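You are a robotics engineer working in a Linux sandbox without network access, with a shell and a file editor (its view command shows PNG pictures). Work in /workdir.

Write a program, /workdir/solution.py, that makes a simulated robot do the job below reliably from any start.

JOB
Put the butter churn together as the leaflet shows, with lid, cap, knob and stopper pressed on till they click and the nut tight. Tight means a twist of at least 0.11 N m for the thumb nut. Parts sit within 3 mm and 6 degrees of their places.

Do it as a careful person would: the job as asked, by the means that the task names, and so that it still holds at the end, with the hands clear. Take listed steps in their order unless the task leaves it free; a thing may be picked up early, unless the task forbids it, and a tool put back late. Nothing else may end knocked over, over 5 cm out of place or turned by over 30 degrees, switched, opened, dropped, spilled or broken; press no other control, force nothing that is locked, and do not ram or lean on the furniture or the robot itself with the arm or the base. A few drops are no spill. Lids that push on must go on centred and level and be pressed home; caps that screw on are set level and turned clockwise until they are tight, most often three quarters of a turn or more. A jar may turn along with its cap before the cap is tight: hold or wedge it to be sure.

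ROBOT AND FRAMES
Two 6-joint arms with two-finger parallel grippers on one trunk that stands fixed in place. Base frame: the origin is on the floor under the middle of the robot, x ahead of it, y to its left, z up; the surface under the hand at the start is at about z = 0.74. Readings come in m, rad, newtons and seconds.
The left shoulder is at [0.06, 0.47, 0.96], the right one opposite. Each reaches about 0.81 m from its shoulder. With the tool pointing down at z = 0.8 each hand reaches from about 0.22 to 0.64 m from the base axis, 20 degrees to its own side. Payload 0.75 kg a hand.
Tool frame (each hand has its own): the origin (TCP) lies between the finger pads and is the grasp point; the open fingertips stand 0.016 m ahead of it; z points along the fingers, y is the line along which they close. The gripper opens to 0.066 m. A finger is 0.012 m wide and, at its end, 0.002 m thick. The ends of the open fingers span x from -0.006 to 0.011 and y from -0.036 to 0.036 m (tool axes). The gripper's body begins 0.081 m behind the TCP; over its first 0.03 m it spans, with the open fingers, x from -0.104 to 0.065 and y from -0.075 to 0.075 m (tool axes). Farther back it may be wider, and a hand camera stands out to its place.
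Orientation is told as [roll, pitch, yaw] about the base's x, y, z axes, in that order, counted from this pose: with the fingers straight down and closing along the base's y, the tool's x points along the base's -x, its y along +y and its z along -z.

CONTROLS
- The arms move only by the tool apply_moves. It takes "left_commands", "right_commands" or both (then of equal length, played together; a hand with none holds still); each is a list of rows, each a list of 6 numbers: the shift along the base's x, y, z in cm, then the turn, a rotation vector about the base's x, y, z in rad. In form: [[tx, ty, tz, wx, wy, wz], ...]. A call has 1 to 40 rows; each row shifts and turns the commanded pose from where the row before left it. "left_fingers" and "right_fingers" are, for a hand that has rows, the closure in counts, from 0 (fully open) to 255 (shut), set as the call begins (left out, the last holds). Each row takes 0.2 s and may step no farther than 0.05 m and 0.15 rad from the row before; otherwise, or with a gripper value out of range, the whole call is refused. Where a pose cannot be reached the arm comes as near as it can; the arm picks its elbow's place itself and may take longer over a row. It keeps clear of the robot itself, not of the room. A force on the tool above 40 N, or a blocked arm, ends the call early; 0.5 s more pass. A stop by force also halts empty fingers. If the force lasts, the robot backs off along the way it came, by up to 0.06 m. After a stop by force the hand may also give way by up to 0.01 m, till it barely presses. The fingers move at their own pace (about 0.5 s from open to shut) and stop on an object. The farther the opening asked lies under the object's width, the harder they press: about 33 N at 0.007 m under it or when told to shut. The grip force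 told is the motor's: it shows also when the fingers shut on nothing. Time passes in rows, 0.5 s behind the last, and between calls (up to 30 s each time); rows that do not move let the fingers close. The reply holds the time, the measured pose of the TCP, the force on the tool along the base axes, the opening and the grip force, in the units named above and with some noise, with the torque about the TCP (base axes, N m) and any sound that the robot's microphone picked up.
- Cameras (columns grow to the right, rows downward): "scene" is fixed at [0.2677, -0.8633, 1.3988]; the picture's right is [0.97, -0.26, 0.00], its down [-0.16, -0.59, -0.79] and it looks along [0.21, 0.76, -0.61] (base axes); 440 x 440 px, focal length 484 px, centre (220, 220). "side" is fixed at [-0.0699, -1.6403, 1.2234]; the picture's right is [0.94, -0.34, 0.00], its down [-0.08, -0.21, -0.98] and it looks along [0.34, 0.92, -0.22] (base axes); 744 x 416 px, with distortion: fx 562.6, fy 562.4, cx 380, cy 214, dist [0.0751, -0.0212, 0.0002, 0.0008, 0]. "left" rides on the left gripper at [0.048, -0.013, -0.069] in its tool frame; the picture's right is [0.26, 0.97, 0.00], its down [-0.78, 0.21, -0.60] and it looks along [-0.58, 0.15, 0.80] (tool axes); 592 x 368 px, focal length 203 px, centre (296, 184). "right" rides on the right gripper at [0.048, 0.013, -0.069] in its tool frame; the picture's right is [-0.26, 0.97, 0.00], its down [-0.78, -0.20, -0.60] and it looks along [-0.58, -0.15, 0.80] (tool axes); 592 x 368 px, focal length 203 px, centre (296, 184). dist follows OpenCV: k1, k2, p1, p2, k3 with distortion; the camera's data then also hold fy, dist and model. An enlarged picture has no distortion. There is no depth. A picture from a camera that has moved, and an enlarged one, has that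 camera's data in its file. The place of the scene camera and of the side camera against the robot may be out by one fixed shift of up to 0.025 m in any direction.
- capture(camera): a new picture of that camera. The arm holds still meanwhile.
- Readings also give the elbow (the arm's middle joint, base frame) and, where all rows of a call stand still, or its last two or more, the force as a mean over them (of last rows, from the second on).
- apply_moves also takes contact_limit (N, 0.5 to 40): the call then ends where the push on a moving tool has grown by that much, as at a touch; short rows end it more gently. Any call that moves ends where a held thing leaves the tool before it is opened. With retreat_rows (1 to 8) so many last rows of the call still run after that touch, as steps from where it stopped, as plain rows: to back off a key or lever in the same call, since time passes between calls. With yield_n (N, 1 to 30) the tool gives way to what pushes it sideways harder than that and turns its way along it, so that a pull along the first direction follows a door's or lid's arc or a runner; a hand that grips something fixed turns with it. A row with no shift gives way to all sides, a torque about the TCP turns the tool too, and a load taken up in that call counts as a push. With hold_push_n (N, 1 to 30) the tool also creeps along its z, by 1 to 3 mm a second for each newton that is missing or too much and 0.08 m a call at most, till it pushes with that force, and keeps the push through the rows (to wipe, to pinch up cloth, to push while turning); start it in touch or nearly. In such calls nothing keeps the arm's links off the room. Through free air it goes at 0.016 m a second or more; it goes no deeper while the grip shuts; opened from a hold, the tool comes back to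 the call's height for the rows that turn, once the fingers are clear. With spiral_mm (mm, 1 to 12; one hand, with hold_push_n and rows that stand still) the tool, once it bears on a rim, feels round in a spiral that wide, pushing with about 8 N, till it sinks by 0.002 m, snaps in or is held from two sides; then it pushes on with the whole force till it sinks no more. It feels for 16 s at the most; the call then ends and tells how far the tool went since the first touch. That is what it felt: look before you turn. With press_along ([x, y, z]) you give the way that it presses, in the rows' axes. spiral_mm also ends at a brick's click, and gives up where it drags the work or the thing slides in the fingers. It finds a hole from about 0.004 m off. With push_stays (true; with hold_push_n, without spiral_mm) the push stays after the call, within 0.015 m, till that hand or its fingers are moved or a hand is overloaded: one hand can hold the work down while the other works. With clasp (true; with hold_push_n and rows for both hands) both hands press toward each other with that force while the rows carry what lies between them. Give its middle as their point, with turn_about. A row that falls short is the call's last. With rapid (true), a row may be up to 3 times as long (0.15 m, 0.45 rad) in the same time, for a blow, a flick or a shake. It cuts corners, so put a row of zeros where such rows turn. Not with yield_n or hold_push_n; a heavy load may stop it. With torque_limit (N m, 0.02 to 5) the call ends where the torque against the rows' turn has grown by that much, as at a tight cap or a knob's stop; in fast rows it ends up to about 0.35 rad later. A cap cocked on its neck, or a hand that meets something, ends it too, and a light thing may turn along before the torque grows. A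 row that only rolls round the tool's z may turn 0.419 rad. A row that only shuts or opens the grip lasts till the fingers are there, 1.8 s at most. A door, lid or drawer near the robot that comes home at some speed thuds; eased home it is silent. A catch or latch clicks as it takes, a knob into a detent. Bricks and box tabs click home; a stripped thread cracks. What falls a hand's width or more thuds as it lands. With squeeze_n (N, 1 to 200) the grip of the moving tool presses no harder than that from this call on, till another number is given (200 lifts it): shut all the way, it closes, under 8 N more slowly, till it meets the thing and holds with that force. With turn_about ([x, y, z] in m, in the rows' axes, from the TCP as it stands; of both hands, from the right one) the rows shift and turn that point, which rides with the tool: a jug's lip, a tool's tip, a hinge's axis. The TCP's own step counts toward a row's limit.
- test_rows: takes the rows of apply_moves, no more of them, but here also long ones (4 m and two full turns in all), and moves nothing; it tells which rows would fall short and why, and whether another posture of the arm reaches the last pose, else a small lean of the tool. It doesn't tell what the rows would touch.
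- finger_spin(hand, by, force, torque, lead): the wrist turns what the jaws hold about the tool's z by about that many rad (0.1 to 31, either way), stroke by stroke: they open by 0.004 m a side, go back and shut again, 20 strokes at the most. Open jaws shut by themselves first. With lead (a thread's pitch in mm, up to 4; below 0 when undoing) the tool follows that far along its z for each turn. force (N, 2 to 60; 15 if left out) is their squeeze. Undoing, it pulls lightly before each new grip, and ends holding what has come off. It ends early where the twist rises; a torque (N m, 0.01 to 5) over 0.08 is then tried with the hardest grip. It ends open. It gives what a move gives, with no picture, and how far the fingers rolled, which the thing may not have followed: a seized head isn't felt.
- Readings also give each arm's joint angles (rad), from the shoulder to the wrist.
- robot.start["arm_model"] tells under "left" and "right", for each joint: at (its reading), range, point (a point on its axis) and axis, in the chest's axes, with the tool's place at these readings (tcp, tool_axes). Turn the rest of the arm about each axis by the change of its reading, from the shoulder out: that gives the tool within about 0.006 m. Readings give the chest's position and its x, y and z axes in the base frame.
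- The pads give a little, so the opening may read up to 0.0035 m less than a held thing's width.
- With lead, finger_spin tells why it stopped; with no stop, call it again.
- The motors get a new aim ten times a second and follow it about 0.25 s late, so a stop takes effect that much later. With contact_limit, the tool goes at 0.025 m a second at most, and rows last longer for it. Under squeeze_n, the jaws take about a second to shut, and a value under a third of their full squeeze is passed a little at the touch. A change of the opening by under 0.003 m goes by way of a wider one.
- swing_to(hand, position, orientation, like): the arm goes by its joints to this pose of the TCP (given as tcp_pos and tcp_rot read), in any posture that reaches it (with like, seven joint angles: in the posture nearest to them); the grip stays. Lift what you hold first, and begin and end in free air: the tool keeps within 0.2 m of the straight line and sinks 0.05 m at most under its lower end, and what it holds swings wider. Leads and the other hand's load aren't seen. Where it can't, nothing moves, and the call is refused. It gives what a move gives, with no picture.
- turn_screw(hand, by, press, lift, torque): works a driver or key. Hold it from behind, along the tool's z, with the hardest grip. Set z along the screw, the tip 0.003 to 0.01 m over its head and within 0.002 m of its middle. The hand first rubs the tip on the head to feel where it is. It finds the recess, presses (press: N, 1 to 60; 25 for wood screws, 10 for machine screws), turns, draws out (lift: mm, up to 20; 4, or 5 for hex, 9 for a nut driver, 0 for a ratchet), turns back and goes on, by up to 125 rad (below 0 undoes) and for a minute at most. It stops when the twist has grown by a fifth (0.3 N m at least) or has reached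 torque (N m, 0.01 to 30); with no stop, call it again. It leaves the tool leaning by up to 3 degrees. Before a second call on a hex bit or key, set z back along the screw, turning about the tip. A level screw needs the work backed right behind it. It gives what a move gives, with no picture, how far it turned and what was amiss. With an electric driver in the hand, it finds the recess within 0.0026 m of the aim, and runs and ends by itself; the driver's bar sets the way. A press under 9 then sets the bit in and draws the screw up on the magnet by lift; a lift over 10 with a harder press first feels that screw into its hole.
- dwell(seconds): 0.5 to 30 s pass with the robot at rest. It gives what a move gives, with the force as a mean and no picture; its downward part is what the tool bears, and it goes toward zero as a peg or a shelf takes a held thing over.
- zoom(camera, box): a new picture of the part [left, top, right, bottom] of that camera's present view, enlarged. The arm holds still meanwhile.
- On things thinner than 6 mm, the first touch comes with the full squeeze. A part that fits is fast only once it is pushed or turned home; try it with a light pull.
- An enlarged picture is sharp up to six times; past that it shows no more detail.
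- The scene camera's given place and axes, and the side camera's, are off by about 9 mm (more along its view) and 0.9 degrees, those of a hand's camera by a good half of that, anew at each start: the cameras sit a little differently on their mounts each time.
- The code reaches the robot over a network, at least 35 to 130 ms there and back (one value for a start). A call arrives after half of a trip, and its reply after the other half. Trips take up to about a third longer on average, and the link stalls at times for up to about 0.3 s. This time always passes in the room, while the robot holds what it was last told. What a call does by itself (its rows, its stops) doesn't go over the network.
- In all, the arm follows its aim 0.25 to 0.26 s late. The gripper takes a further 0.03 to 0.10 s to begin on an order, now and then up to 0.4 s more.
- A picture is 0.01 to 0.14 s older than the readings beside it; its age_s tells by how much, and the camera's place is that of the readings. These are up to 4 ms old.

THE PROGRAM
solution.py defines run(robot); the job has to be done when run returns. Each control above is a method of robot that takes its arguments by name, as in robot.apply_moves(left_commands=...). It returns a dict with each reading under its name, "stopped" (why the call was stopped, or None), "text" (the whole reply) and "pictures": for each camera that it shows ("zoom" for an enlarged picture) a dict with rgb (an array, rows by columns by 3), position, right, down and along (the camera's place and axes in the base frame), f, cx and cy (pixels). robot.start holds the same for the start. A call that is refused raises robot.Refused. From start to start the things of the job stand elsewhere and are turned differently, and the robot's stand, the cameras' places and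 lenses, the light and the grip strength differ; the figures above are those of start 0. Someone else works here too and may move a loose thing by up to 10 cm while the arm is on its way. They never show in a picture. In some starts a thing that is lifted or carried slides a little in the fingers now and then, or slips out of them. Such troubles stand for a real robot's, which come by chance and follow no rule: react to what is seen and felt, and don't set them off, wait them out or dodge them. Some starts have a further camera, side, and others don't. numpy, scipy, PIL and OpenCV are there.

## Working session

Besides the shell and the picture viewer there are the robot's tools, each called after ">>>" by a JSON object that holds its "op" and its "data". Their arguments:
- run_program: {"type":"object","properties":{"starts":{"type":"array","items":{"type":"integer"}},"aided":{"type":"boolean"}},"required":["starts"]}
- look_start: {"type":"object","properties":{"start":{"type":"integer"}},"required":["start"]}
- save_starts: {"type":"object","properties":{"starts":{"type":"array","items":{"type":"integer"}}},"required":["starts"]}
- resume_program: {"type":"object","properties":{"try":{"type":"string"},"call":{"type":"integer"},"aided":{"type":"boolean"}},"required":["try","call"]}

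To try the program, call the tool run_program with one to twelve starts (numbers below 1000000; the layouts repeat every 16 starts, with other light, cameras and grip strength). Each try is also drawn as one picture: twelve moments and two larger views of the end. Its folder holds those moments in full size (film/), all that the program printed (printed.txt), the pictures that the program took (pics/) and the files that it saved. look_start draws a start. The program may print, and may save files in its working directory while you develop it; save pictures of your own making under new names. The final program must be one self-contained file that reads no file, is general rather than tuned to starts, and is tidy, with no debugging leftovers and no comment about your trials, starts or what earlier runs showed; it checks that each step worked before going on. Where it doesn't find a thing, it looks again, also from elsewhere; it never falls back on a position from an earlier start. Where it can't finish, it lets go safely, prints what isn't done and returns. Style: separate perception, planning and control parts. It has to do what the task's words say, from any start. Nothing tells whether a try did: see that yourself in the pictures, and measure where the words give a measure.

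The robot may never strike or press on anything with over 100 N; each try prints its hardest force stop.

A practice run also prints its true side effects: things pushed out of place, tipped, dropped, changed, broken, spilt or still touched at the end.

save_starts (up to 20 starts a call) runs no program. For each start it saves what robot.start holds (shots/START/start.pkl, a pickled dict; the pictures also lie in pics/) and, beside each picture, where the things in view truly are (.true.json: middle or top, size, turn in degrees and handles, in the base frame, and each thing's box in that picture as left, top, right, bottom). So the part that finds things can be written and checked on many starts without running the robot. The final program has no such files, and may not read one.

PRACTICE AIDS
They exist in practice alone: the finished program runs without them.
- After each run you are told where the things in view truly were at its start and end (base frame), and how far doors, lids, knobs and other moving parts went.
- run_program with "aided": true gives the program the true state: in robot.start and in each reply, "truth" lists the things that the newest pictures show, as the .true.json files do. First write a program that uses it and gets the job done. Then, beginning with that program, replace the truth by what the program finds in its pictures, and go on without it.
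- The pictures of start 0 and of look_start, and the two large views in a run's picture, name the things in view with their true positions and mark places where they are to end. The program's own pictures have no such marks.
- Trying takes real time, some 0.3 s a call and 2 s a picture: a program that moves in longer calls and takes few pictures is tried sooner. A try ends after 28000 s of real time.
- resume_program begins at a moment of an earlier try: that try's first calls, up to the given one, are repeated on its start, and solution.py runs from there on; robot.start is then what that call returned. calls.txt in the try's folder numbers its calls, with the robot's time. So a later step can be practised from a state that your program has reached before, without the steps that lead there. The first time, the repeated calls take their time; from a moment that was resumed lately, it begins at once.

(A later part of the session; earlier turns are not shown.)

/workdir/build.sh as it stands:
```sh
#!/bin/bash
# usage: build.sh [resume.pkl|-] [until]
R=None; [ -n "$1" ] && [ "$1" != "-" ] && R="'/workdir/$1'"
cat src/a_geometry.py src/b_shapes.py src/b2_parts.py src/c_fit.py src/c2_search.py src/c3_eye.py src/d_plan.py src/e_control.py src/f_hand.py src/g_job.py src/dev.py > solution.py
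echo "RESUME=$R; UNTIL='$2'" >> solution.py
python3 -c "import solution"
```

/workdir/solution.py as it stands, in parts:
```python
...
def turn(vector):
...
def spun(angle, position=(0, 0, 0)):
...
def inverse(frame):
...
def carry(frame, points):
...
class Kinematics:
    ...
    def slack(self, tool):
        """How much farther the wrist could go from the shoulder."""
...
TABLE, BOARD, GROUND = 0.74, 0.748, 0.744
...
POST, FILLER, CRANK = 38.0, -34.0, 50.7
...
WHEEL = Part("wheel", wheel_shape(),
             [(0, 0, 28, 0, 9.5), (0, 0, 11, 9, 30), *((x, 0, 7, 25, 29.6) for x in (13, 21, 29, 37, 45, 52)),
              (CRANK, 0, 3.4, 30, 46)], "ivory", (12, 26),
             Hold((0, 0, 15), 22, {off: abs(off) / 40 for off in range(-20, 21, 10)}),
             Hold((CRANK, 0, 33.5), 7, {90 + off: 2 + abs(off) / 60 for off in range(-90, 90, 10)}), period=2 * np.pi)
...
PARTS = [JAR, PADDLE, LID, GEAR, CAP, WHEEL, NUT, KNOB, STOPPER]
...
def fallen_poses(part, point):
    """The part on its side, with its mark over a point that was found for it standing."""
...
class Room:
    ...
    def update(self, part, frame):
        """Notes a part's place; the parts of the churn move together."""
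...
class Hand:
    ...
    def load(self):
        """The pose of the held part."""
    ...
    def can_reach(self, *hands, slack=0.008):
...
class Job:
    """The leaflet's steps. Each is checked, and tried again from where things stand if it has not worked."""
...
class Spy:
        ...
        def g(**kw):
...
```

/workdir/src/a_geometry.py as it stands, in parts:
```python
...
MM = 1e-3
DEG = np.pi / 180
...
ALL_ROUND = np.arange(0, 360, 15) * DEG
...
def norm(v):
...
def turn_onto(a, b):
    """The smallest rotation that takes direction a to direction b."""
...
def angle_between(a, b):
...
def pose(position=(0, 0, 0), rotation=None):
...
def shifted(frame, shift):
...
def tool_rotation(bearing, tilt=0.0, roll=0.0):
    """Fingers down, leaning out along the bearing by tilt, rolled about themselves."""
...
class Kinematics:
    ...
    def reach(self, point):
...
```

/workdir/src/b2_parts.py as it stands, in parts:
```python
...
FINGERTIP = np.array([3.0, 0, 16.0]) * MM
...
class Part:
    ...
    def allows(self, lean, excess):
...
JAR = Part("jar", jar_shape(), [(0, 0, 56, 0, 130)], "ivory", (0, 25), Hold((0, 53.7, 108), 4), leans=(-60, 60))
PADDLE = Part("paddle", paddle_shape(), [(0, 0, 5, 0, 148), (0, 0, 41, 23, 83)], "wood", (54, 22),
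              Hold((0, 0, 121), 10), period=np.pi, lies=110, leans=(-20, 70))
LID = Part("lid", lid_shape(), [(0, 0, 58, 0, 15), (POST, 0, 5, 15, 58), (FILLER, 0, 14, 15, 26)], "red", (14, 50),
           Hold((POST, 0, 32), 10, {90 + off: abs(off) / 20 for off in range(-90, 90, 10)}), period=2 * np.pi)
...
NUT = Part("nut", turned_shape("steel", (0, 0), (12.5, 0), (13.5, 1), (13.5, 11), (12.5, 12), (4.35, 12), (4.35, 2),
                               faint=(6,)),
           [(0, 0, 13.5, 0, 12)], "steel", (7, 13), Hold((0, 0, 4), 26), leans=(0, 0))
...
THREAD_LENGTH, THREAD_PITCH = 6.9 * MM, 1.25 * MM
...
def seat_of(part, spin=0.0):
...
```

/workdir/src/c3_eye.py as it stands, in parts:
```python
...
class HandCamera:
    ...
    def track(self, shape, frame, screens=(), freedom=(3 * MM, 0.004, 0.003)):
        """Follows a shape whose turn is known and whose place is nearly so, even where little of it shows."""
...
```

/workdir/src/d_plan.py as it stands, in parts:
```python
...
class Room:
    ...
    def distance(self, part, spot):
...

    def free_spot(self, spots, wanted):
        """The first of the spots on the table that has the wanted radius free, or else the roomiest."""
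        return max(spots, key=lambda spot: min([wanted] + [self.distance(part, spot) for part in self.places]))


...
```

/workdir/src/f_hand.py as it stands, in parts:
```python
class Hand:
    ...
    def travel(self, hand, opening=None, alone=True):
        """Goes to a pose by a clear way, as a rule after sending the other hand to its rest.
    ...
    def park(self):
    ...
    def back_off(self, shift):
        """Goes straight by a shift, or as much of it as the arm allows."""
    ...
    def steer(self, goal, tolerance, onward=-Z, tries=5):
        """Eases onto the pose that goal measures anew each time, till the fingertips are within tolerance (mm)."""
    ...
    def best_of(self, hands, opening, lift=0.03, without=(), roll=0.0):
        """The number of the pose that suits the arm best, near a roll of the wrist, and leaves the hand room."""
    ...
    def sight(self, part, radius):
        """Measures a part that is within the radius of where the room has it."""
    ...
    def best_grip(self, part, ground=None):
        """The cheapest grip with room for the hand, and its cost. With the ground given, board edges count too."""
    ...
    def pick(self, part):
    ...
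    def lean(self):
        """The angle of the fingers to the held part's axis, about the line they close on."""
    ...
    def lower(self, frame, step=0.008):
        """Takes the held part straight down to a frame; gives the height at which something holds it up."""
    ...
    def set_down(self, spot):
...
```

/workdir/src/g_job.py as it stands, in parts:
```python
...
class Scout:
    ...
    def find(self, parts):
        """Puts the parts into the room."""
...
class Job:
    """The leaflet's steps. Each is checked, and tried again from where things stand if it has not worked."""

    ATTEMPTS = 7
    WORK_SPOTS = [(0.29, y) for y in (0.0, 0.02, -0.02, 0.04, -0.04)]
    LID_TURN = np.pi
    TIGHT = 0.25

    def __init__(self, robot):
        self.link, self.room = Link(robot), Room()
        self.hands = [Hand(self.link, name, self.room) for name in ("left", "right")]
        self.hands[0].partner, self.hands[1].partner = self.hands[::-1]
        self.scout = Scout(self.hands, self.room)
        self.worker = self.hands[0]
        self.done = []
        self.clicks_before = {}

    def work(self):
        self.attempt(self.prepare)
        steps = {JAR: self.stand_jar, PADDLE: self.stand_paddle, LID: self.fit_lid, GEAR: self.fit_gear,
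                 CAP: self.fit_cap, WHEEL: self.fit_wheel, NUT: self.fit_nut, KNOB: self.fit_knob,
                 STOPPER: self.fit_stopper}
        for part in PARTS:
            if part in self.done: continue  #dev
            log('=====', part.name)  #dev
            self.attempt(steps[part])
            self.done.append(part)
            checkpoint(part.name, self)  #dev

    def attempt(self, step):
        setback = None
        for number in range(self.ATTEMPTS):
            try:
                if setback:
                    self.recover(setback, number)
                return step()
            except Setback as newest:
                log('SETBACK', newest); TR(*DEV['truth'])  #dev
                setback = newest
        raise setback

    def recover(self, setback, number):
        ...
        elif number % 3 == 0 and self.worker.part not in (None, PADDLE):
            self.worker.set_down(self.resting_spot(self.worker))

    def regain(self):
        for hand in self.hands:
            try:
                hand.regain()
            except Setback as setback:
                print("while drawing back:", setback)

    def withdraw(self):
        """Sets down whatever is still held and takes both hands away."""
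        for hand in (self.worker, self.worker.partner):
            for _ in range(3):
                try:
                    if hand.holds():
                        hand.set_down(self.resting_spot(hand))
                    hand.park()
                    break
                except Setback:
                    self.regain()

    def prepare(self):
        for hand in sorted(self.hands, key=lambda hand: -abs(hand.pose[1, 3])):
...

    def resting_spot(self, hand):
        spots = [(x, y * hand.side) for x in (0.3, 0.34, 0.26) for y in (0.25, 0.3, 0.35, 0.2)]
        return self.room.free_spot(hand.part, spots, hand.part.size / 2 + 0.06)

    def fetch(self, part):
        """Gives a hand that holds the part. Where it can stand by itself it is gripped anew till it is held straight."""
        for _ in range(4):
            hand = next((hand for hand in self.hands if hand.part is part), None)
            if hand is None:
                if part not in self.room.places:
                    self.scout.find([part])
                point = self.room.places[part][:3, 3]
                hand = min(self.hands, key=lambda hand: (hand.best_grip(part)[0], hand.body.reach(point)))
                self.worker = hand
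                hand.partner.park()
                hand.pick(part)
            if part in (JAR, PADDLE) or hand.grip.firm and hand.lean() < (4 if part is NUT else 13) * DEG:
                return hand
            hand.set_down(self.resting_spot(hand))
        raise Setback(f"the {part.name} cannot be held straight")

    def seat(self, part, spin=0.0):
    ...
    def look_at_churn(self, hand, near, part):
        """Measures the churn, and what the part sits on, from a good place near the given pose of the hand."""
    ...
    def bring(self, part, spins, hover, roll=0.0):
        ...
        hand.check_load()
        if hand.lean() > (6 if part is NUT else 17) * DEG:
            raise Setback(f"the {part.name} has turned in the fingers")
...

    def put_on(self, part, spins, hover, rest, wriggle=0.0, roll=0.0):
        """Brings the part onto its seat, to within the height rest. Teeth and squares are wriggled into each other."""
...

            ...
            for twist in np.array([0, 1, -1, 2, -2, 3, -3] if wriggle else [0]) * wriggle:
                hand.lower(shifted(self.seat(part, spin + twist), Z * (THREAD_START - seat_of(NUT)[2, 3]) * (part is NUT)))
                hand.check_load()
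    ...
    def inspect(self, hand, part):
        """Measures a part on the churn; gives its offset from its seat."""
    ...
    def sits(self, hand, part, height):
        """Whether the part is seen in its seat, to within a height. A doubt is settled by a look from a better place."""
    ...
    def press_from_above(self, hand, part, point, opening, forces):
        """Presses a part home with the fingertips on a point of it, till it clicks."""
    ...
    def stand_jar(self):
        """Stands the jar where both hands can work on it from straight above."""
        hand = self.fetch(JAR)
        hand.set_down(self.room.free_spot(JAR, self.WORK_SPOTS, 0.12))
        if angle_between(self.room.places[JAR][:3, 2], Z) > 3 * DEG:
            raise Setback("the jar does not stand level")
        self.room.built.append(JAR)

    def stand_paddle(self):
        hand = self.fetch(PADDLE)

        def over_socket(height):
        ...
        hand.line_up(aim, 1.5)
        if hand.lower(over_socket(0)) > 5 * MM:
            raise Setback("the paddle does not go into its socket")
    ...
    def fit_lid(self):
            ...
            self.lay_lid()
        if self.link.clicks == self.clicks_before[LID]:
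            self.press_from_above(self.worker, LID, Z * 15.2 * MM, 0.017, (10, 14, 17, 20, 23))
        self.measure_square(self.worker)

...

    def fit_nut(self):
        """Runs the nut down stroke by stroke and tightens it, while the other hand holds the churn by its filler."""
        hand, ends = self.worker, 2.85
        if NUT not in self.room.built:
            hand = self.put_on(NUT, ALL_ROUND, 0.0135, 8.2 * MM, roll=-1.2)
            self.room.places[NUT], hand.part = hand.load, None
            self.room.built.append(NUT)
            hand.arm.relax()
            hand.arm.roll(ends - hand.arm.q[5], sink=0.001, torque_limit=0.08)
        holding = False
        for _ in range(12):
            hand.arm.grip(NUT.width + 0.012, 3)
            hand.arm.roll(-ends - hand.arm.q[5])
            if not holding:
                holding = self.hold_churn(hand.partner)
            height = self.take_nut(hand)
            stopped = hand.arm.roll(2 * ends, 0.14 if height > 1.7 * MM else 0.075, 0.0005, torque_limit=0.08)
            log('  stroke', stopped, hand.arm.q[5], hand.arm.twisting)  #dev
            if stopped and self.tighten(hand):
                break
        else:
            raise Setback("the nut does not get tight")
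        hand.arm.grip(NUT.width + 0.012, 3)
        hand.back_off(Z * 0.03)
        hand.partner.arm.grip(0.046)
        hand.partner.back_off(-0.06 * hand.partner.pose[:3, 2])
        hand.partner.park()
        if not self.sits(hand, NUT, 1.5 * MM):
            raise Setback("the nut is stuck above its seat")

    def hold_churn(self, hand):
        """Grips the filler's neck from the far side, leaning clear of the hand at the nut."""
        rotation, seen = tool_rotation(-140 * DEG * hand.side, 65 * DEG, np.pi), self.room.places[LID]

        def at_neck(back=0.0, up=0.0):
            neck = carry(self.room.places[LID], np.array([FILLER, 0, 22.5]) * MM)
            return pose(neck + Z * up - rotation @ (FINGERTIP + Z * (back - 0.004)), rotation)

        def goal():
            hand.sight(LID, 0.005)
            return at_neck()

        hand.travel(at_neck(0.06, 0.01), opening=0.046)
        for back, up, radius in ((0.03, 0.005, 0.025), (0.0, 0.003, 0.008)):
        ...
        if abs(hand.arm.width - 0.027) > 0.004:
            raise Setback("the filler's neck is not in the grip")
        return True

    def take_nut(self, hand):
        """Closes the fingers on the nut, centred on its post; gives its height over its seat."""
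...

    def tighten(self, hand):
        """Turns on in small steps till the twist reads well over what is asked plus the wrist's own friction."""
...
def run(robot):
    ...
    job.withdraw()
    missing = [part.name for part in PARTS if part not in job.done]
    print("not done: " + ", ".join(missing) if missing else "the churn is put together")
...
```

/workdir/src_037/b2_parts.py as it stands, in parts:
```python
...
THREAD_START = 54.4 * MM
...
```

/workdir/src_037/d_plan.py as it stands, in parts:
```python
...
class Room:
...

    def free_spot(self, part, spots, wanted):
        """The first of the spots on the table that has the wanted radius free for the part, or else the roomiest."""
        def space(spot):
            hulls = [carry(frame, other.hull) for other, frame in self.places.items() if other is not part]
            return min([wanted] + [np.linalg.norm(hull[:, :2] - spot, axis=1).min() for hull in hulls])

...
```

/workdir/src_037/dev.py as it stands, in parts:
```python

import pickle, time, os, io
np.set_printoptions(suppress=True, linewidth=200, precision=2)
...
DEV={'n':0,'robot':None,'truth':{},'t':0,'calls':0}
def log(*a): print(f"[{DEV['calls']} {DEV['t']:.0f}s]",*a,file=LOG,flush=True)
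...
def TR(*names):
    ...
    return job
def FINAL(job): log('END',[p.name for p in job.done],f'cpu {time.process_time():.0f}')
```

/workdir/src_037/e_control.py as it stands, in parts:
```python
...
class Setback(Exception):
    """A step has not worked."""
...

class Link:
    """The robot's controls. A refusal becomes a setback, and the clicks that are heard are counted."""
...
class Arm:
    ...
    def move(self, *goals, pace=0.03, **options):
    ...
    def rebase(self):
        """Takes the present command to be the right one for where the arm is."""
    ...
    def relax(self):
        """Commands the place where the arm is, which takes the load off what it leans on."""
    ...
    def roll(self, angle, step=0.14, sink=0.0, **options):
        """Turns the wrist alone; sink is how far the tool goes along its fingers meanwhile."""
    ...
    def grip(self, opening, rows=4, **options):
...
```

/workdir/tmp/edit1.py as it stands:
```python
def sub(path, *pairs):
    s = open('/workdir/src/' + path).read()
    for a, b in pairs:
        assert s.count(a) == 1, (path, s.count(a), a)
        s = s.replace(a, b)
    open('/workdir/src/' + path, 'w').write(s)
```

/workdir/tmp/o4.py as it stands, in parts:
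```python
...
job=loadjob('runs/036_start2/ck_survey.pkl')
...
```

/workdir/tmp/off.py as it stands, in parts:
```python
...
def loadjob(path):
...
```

```bash
cd /workdir/tmp && cat > e40.py <<'EOF'
from edit1 import sub
sub('d_plan.py',
('''    def free_spot(self, spots, wanted):
        """The first of the spots on the table that has the wanted radius free, or else the roomiest."""
        return max(spots, key=lambda spot: min([wanted] + [self.distance(part, spot) for part in self.places]))
''','''    def free_spot(self, part, spots, wanted):
        """For a part, the first of the spots on the table that has the wanted radius free, or else the roomiest."""
        others = [other for other in self.places if other is not part]
        return max(spots, key=lambda spot: min([wanted] + [self.distance(other, spot) for other in others]))
'''))
sub('e_control.py',
('''class Link:''','''# A picture in which nothing shows can also end a step by way of an empty array or a singular matrix.
MISHAPS = (Setback, ValueError, LookupError, cv2.error)


class Link:'''))
sub('g_job.py',
('''    WORK_SPOTS = [(0.29, y) for y in (0.0, 0.02, -0.02, 0.04, -0.04)]
    LID_TURN = np.pi
    TIGHT = 0.25
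''','''    WORK_SPOTS = [(0.275, y) for y in (0.0, 0.01, -0.01, 0.02, -0.02)]
    LID_TURN = np.pi
    WRIST_ROLL, TIGHT = 2.85, 0.25
'''),
('''        self.done = []
''',''),
('''            if part in self.done: continue  #dev''','''            if part in self.room.done: continue  #dev'''),
('''            self.done.append(part)''','''            self.room.done.append(part)'''),
('''            except Setback as newest:
                log('SETBACK', newest); TR(*DEV['truth'])  #dev
''','''            except MISHAPS as newest:
                log('SETBACK', newest, '' if isinstance(newest, Setback) else 'CRASH ' + traceback.format_exc()); TR(*DEV['truth'])  #dev
'''),
('''        for hand in self.hands:
            try:
                hand.regain()
            except Setback as setback:
''','''        for hand in (self.worker, self.worker.partner):
            try:
                hand.regain()
            except MISHAPS as setback:
'''),
('''                    break
                except Setback:
                    self.regain()
''','''                    break
                except MISHAPS:
                    self.regain()
'''),
('''    def fetch(self, part):
        """Gives a hand that holds the part. Where it can stand by itself it is gripped anew till it is held straight."""
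        for _ in range(4):
            hand = next((hand for hand in self.hands if hand.part is part), None)
            if hand is None:
                if part not in self.room.places:
                    self.scout.find([part])
                point = self.room.places[part][:3, 3]
                hand = min(self.hands, key=lambda hand: (hand.best_grip(part)[0], hand.body.reach(point)))
                self.worker = hand
                hand.partner.park()
                hand.pick(part)
            if part in (JAR, PADDLE) or hand.grip.firm and hand.lean() < (4 if part is NUT else 13) * DEG:
                return hand
            hand.set_down(self.resting_spot(hand))
        raise Setback(f"the {part.name} cannot be held straight")
''','''    def put_aside(self, hand):
        spots = [(x, y * hand.side) for x in (0.3, 0.34, 0.26) for y in (0.25, 0.3, 0.35, 0.2)]
        hand.set_down(self.room.free_spot(hand.part, spots, hand.part.size / 2 + 0.06))

    def take(self, part):
        """Gives a hand that holds the part."""
        if self.worker.part not in (None, part):
            self.put_aside(self.worker)
        if self.worker.part is None:
            if part not in self.room.places:
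                self.scout.find([part])
            point = self.room.places[part][:3, 3]
            self.worker = min(self.hands, key=lambda hand: (hand.best_grip(part)[0], hand.body.reach(point)))
            self.worker.pick(part)
        return self.worker

    def fetch(self, part):
        """Gives a hand that holds the part in a way in which it can be fitted, if need be after a new grip."""
        for _ in range(4):
            hand = self.take(part)
            if hand.grip.ready and part.allows(hand.lean(), 3.5 * DEG):
                return hand
            self.put_aside(hand)
        raise Setback(f"the {part.name} cannot be held straight")
'''),
('''    def resting_spot(self, hand):
        spots = [(x, y * hand.side) for x in (0.3, 0.34, 0.26) for y in (0.25, 0.3, 0.35, 0.2)]
        return self.room.free_spot(hand.part, spots, hand.part.size / 2 + 0.06)

''',''),
('''            self.worker.set_down(self.resting_spot(self.worker))''','''            self.put_aside(self.worker)'''),
('''                        hand.set_down(self.resting_spot(hand))
                    hand.park()''','''                        self.put_aside(hand)
                    hand.park()'''),
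('''        if hand.lean() > (6 if part is NUT else 17) * DEG:''','''        if not part.allows(hand.lean(), 6.5 * DEG):'''),
('''                hand.lower(shifted(self.seat(part, spin + twist), Z * (THREAD_START - seat_of(NUT)[2, 3]) * (part is NUT)))''',
 '''                hand.lower(shifted(self.seat(part, spin + twist), Z * THREAD_LENGTH * (part is NUT)))'''),
('''        hand = self.fetch(JAR)
        hand.set_down(self.room.free_spot(JAR, self.WORK_SPOTS, 0.12))
        if angle_between(self.room.places[JAR][:3, 2], Z) > 3 * DEG:
            raise Setback("the jar does not stand level")
        self.room.built.append(JAR)

    def stand_paddle(self):
        hand = self.fetch(PADDLE)
''','''        room = self.room
        spot = room.free_spot(JAR, self.WORK_SPOTS, 0.12)
        for part in [part for part in room.places if part is not JAR and room.distance(part, spot) < 0.095]:
            self.put_aside(self.take(part))
        hand = self.fetch(JAR)
        hand.set_down(spot)
        frame = hand.sight(JAR, 0.015)
        if angle_between(frame[:3, 2], Z) > 3 * DEG or norm(frame[:2, 3] - spot) > 0.02:
            raise Setback("the jar does not stand level on its spot")
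        room.built.append(JAR)

    def stand_paddle(self):
        """Fingers that lean far would come to lie on the jar's rim: they let go once the foot is in the socket."""
        hand = self.fetch(PADDLE)
'''),
('''        if hand.lower(over_socket(0)) > 5 * MM:''','''        if hand.lower(over_socket(9 * MM * (hand.lean() > 52 * DEG))) > 5 * MM:'''),
('''        if self.link.clicks == self.clicks_before[LID]:
            self.press_from_above(self.worker, LID, Z * 15.2 * MM, 0.017, (10, 14, 17, 20, 23))
''','''        self.press_from_above(self.worker, LID, Z * 15.2 * MM, 0.017, (10, 14, 17, 20, 23))
'''),
('''        hand.travel(at_neck(0.06, 0.01), opening=0.046)''','''        hand.travel(at_neck(0.06, 0.01), opening=0.046, alone=False)'''),
('''            raise Setback("the filler's neck is not in the grip")
        return True
''','''            raise Setback("the filler's neck is not in the grip")
'''),
('''    except Setback as setback:
        print("stopped:", setback)
''','''    except MISHAPS as setback:
        print("stopped:", setback)
        job.regain()
'''),
('part not in job.done]','part not in job.room.done]'),
)
s=open('/workdir/src/g_job.py').read()
a=s.index('    def fit_nut(self):'); b=s.index('    def hold_churn(self')
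s=s[:a]+'''    def fit_nut(self):
        """Runs the nut down stroke by stroke and tightens it, while the other hand holds the churn by its filler."""
        if NUT in self.room.built:
            self.return_to_nut(self.worker)
        else:
            self.start_nut()
        hand, holder = self.worker, self.worker.partner
        try:
            self.roll_back(hand)
            self.hold_churn(holder)
            self.run_down(hand)
        finally:
            hand.arm.grip(NUT.width + 0.012, 3)
            hand.back_off(Z * 0.03)
            holder.arm.grip(0.046)
            holder.back_off(-0.06 * holder.pose[:3, 2])
        holder.park()
        if not self.sits(hand, NUT, 1.5 * MM):
            raise Setback("the nut is stuck above its seat")

    def start_nut(self):
        hand = self.put_on(NUT, ALL_ROUND, 0.0135, THREAD_LENGTH + 1.3 * MM, roll=-1.2)
        self.room.places[NUT], hand.part = hand.load, None
        self.room.built.append(NUT)
        hand.arm.relax()
        self.stroke(hand)

    def round_nut(self, rotation, height=0.0):
        """The hand's pose with the fingertips on both sides of the nut, or so high above that."""
        return pose(self.room.places[NUT][:3, 3] + Z * (height + 0.005 + FINGERTIP[2]), rotation)

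    def return_to_nut(self, hand):
        rotations = [tool_rotation(0, 0, spin) for spin in ALL_ROUND]
        rotation = rotations[hand.best_of(list(map(self.round_nut, rotations)), NUT.width + 0.012, without=[NUT])]
        hand.arm.grip(NUT.width + 0.012)
        self.look_at_churn(hand, self.round_nut(rotation, 0.04), NUT)
        self.inspect(hand, NUT)
        hand.arm.rebase()
        hand.move(self.round_nut(rotation, 0.04), self.round_nut(rotation, 0.015))
        hand.track(NUT)
        hand.arm.rebase()
        hand.move(self.round_nut(rotation), pace=0.004)

'''+s[b:]
a=s.index('    def take_nut(self'); b=s.index('    def tighten(self')
s=s[:a]+'''    def run_down(self, hand):
        def goal():
            hand.track(NUT)
            return self.round_nut(turn_onto(hand.pose[:3, 2], -Z) @ hand.pose[:3, :3])

        for _ in range(12):
            hand.steer(goal, np.array([1.0, 1.2, 1.5]))
            hand.arm.relax()
            hand.arm.grip(0.0, 5)
            if abs(hand.arm.width - NUT.width) > 0.003:
                raise Setback("the nut is not in the grip")
            if self.stroke(hand) and self.tighten(hand):
                return
            self.roll_back(hand)
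        raise Setback("the nut does not get tight")

    def stroke(self, hand):
        """Turns the nut as far as the wrist goes; tells whether the twist rose before that."""
        before = hand.arm.q[5]
        stopped = hand.arm.roll(self.WRIST_ROLL - before, 0.08, 0.0007, torque_limit=0.08)
        height = max(0.0, (self.room.places[NUT] - self.seat(NUT))[2, 3]
                     - THREAD_PITCH * (hand.arm.q[5] - before) / (2 * np.pi))
        self.room.places[NUT] = shifted(self.seat(NUT), Z * height)
        log('  stroke', stopped, hand.arm.q[5], hand.arm.twisting, round(height * 1e3, 1))  #dev
        return stopped

    def roll_back(self, hand):
        hand.arm.grip(NUT.width + 0.012, 3)
        hand.arm.roll(-self.WRIST_ROLL - hand.arm.q[5])

'''+s[b:]
open('/workdir/src/g_job.py','w').write(s)
sub('dev.py',('import pickle, time, os, io','import pickle, time, os, io, traceback'),('for p in job.done]','for p in job.room.done]'))
EOF
python3 e40.py && cd .. && ./build.sh && sed -i 's/g.firm/g.ready/' tmp/o4.py && python3 tmp/o4.py runs/034_start{0..7} runs/035_start{8..15}
```

```text
_start0 | nut 1.4 L20 s49 b52 LOOSE | knob 2.5 L45 s49 b27 LOOSE 1s
_start1 | jar 2.0 L30 s43 b142 | wheel 2.4 L20 s40 b84 LOOSE | knob 1.7 L25 s41 b57 LOOSE 1s
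_start2 | paddle 3.1 L45 s38 b127 | knob 3.0 L50 s36 b19 LOOSE 1s
_start3 | paddle 1.4 L20 s56 b169 | cap 1.8 L30 s52 b37 LOOSE | wheel 2.0 L30 s49 b35 LOOSE | knob 2.2 L40 s45 b35 LOOSE 1s
_start4 | paddle 3.1 L50 s44 b113 | cap 1.3 L15 s42 b58 LOOSE | wheel 2.5 L45 s46 b26 LOOSE | knob 1.8 L30 s51 b50 LOOSE 1s
_start5 | knob 2.6 L45 s41 b27 LOOSE | stopper 1.6 L25 s44 b54 LOOSE 1s
_start6 | jar 2.2 L35 s46 b134 | paddle 1.4 L20 s55 b169 | gear 1.2 L15 s51 b57 LOOSE 1s
_start7 | jar 1.9 L30 s51 b142 | stopper 2.5 L55 s47 b92 LOOSE 1s
_start8 | wheel 3.8 L60 s39 b27 LOOSE | knob 1.6 L20 s40 b64 LOOSE 1s
_start9 | gear 2.3 L40 s52 b21 LOOSE 1s
start10 | jar 1.5 L20 s47 b156 | paddle 3.1 L50 s46 b113 | cap 2.0 L35 s52 b30 LOOSE 1s
start11 | knob 1.4 L20 s45 b64 LOOSE | stopper 2.0 L20 s52 b23 LOOSE 1s
start12 | cap 1.9 L30 s42 b37 LOOSE | nut 1.4 L20 s53 b52 LOOSE 1s
start13 | jar 1.6 L20 s42 b156 | stopper 2.0 L35 s48 b39 LOOSE 1s
start14 | jar 2.1 L35 s45 b134 | cap 1.9 L30 s46 b37 LOOSE | knob 1.6 L25 s47 b57 LOOSE 1s
start15 | jar 2.3 L40 s46 b127 | knob 1.3 L15 s39 b71 LOOSE 1s
```

```bash
cd /workdir; ./build.sh; grep -n "def run_down\|def return_to_nut\|def take\b\|def take(" solution.py; cat > tmp/o7.py <<'EOF'
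import sys
sys.path.insert(0,'/workdir/tmp')
from off import *
job=loadjob('runs/036_start2/ck_survey.pkl'); room=job.room
for h in job.hands: h.camera.lean[:]=0
for run in [f'runs/034_start{k}' for k in range(8)]+[f'runs/035_start{k}' for k in range(8,16)]:
    T=pickle.load(open(sorted(glob.glob(run+'/s*.pkl'))[-1],'rb'))['truth']; room.places.clear(); room.back=.6
    for p in PARTS:
        t=T[p.name]; R=turn(Z*t['yaw']*DEG)@turn(Y*t['tilt']*DEG); room.update(p,pose(np.array(t['centre'])-R@(p.middle+(X*.0153 if p is WHEEL else 0)),R))
    spot=room.free_spot(JAR,Job.WORK_SPOTS,.12)
    print(run[-7:],spot,sorted((round(room.distance(p,spot)*1e3),p.name) for p in PARTS)[:3])
# reach at the work spot
for x in (.265,.275,.29):
  for y in (0,.02,-.02):
    lid=spun(np.pi,(x,y,TABLE+.122)); line=f'{x} {y}: '
    for h in job.hands:
        rot=tool_rotation(-140*DEG*h.side,65*DEG,np.pi)
        neck=carry(lid,np.array([FILLER,0,22.5])*MM)
        ok=[h.can_reach(pose(neck+Z*up-rot@(FINGERTIP+Z*(back-.004)),rot)) for back,up in((.06,.01),(0,0))]
        st=[round(h.body.slack(pose(carry(lid,np.array([px,0,z])*MM),tool_rotation(0)))*1e3) for px,z in((FILLER,45),(FILLER,110),(POST,70),(POST,130),(0,130),(0,170))]
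        line+=f' {h.name} hold{ok} slack{st}'
    print(line)
# fallen paddle
room.places.clear(); room.back=.9
for (x,y) in ((.45,.2),(.6,.3),(.72,.1),(.78,-.3)):
    line=f'{x} {y}:'
    for fr in fallen_poses(PADDLE,np.array([x,y,BOARD+PADDLE.mark[0]]))[24:48:3]:
        room.places[PADDLE]=fr
        (c,g),h=min(((h.best_grip(PADDLE),h) for h in job.hands),key=lambda x:x[0][0])
        line+=' NONE' if g is None else f' {c:.1f}/{np.degrees(np.arctan2(inverse(g.pose)[0,2],-inverse(g.pose)[2,2])):.0f}{"" if g.ready else "L"}'
    print(line)
EOF
python3 tmp/o7.py
```

```text
1344:    def take(self, reply):
2029:    def take(self, part):
2323:    def return_to_nut(self, hand):
2360:    def run_down(self, hand):
_start0 (0.275, 0.0) [(109, 'jar'), (218, 'paddle'), (381, 'lid')]
_start1 (0.275, 0.0) [(152, 'paddle'), (302, 'jar'), (308, 'lid')]
_start2 (0.275, 0.0) [(198, 'jar'), (310, 'paddle'), (321, 'lid')]
_start3 (0.275, 0.0) [(88, 'jar'), (312, 'nut'), (367, 'knob')]
_start4 (0.275, 0.0) [(132, 'jar'), (245, 'nut'), (299, 'paddle')]
_start5 (0.275, 0.0) [(85, 'jar'), (207, 'paddle'), (316, 'knob')]
_start6 (0.275, 0.0) [(174, 'gear'), (241, 'jar'), (253, 'knob')]
_start7 (0.275, 0.02) [(109, 'cap'), (187, 'knob'), (286, 'jar')]
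_start8 (0.275, 0.0) [(130, 'jar'), (289, 'knob'), (332, 'nut')]
_start9 (0.275, 0.02) [(121, 'cap'), (180, 'jar'), (337, 'knob')]
start10 (0.275, 0.0) [(169, 'jar'), (254, 'lid'), (320, 'knob')]
start11 (0.275, 0.0) [(89, 'jar'), (145, 'paddle'), (289, 'knob')]
start12 (0.275, 0.0) [(176, 'jar'), (189, 'knob'), (350, 'lid')]
start13 (0.275, 0.0) [(181, 'knob'), (187, 'jar'), (254, 'lid')]
start14 (0.275, 0.0) [(170, 'paddle'), (183, 'gear'), (258, 'jar')]
start15 (0.275, 0.0) [(148, 'gear'), (194, 'paddle'), (285, 'cap')]
0.265 0:  left hold[True, True] slack[59, 38, 78, 56, 43, 26] right hold[True, True] slack[59, 38, 78, 56, 43, 26]
0.265 0.02:  left hold[True, True] slack[76, 54, 96, 73, 60, 42] right hold[True, True] slack[41, 21, 60, 39, 26, 9]
0.265 -0.02:  left hold[True, True] slack[41, 21, 60, 39, 26, 9] right hold[True, True] slack[76, 54, 96, 73, 60, 42]
0.275 0:  left hold[True, True] slack[54, 33, 75, 53, 39, 22] right hold[True, True] slack[54, 33, 75, 53, 39, 22]
0.275 0.02:  left hold[True, True] slack[71, 50, 93, 70, 56, 38] right hold[True, True] slack[37, 17, 57, 36, 23, 6]
0.275 -0.02:  left hold[True, True] slack[37, 17, 57, 36, 23, 6] right hold[True, True] slack[71, 50, 93, 70, 56, 38]
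0.29 0:  left hold[True, True] slack[47, 27, 70, 48, 34, 16] right hold[True, True] slack[47, 27, 70, 48, 34, 16]
0.29 0.02:  left hold[True, True] slack[64, 43, 87, 65, 50, 32] right hold[True, True] slack[30, 10, 52, 31, 17, 0]
0.29 -0.02:  left hold[True, True] slack[30, 10, 52, 31, 17, 0] right hold[True, True] slack[64, 43, 87, 64, 50, 32]
0.45 0.2: 4.7/65 14.8/-105L 14.4/100L 3.6/65 3.8/65 5.0/70 4.0/65 3.7/65
0.6 0.3: 6.3/70 17.1/110L NONE 15.5/110L 3.7/65 3.9/65 4.4/70 3.7/65
0.72 0.1: NONE NONE NONE NONE 16.9/-80L 3.5/65 4.1/60 19.0/95L
0.78 -0.3: 17.5/-90L NONE NONE NONE NONE 5.4/70 3.5/65 3.8/60
```

```bash
cd /workdir/tmp && cat > e41.py <<'EOF'
from edit1 import sub
sub('g_job.py',
('''    WORK_SPOTS = [(0.275, y) for y in (0.0, 0.01, -0.01, 0.02, -0.02)]
''','''    WORK_SPOT = np.array([0.275, 0.0])
'''),
('''        """Stands the jar where both hands can work on it from straight above."""
        room = self.room
        spot = room.free_spot(JAR, self.WORK_SPOTS, 0.12)
        for part in [part for part in room.places if part is not JAR and room.distance(part, spot) < 0.095]:
            self.put_aside(self.take(part))
''','''        """Clears the spot where both hands can work from straight above, and stands the jar there."""
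        room, spot = self.room, self.WORK_SPOT
        for part in PARTS[1:]:
            if part in room.places and room.distance(part, spot) < (0.08 if part is PADDLE else 0.125):
                self.put_aside(self.take(part))
'''),
('''self.room.free_spot(hand.part, spots,''','''self.room.free_spot(spots,'''))
sub('d_plan.py',
('''    def free_spot(self, part, spots, wanted):
        """For a part, the first of the spots on the table that has the wanted radius free, or else the roomiest."""
        others = [other for other in self.places if other is not part]
        return max(spots, key=lambda spot: min([wanted] + [self.distance(other, spot) for other in others]))
''','''    def free_spot(self, spots, wanted):
        """The first of the spots on the table that has the wanted radius free, or else the roomiest."""
        return max(spots, key=lambda spot: min([wanted] + [self.distance(part, spot) for part in self.places]))
'''))
EOF
python3 e41.py && cd .. && ./build.sh && python3 -m pyflakes solution.py 2>/dev/null | head; rm -rf src_040; cp -r src src_040
```

```text
(no output)
```

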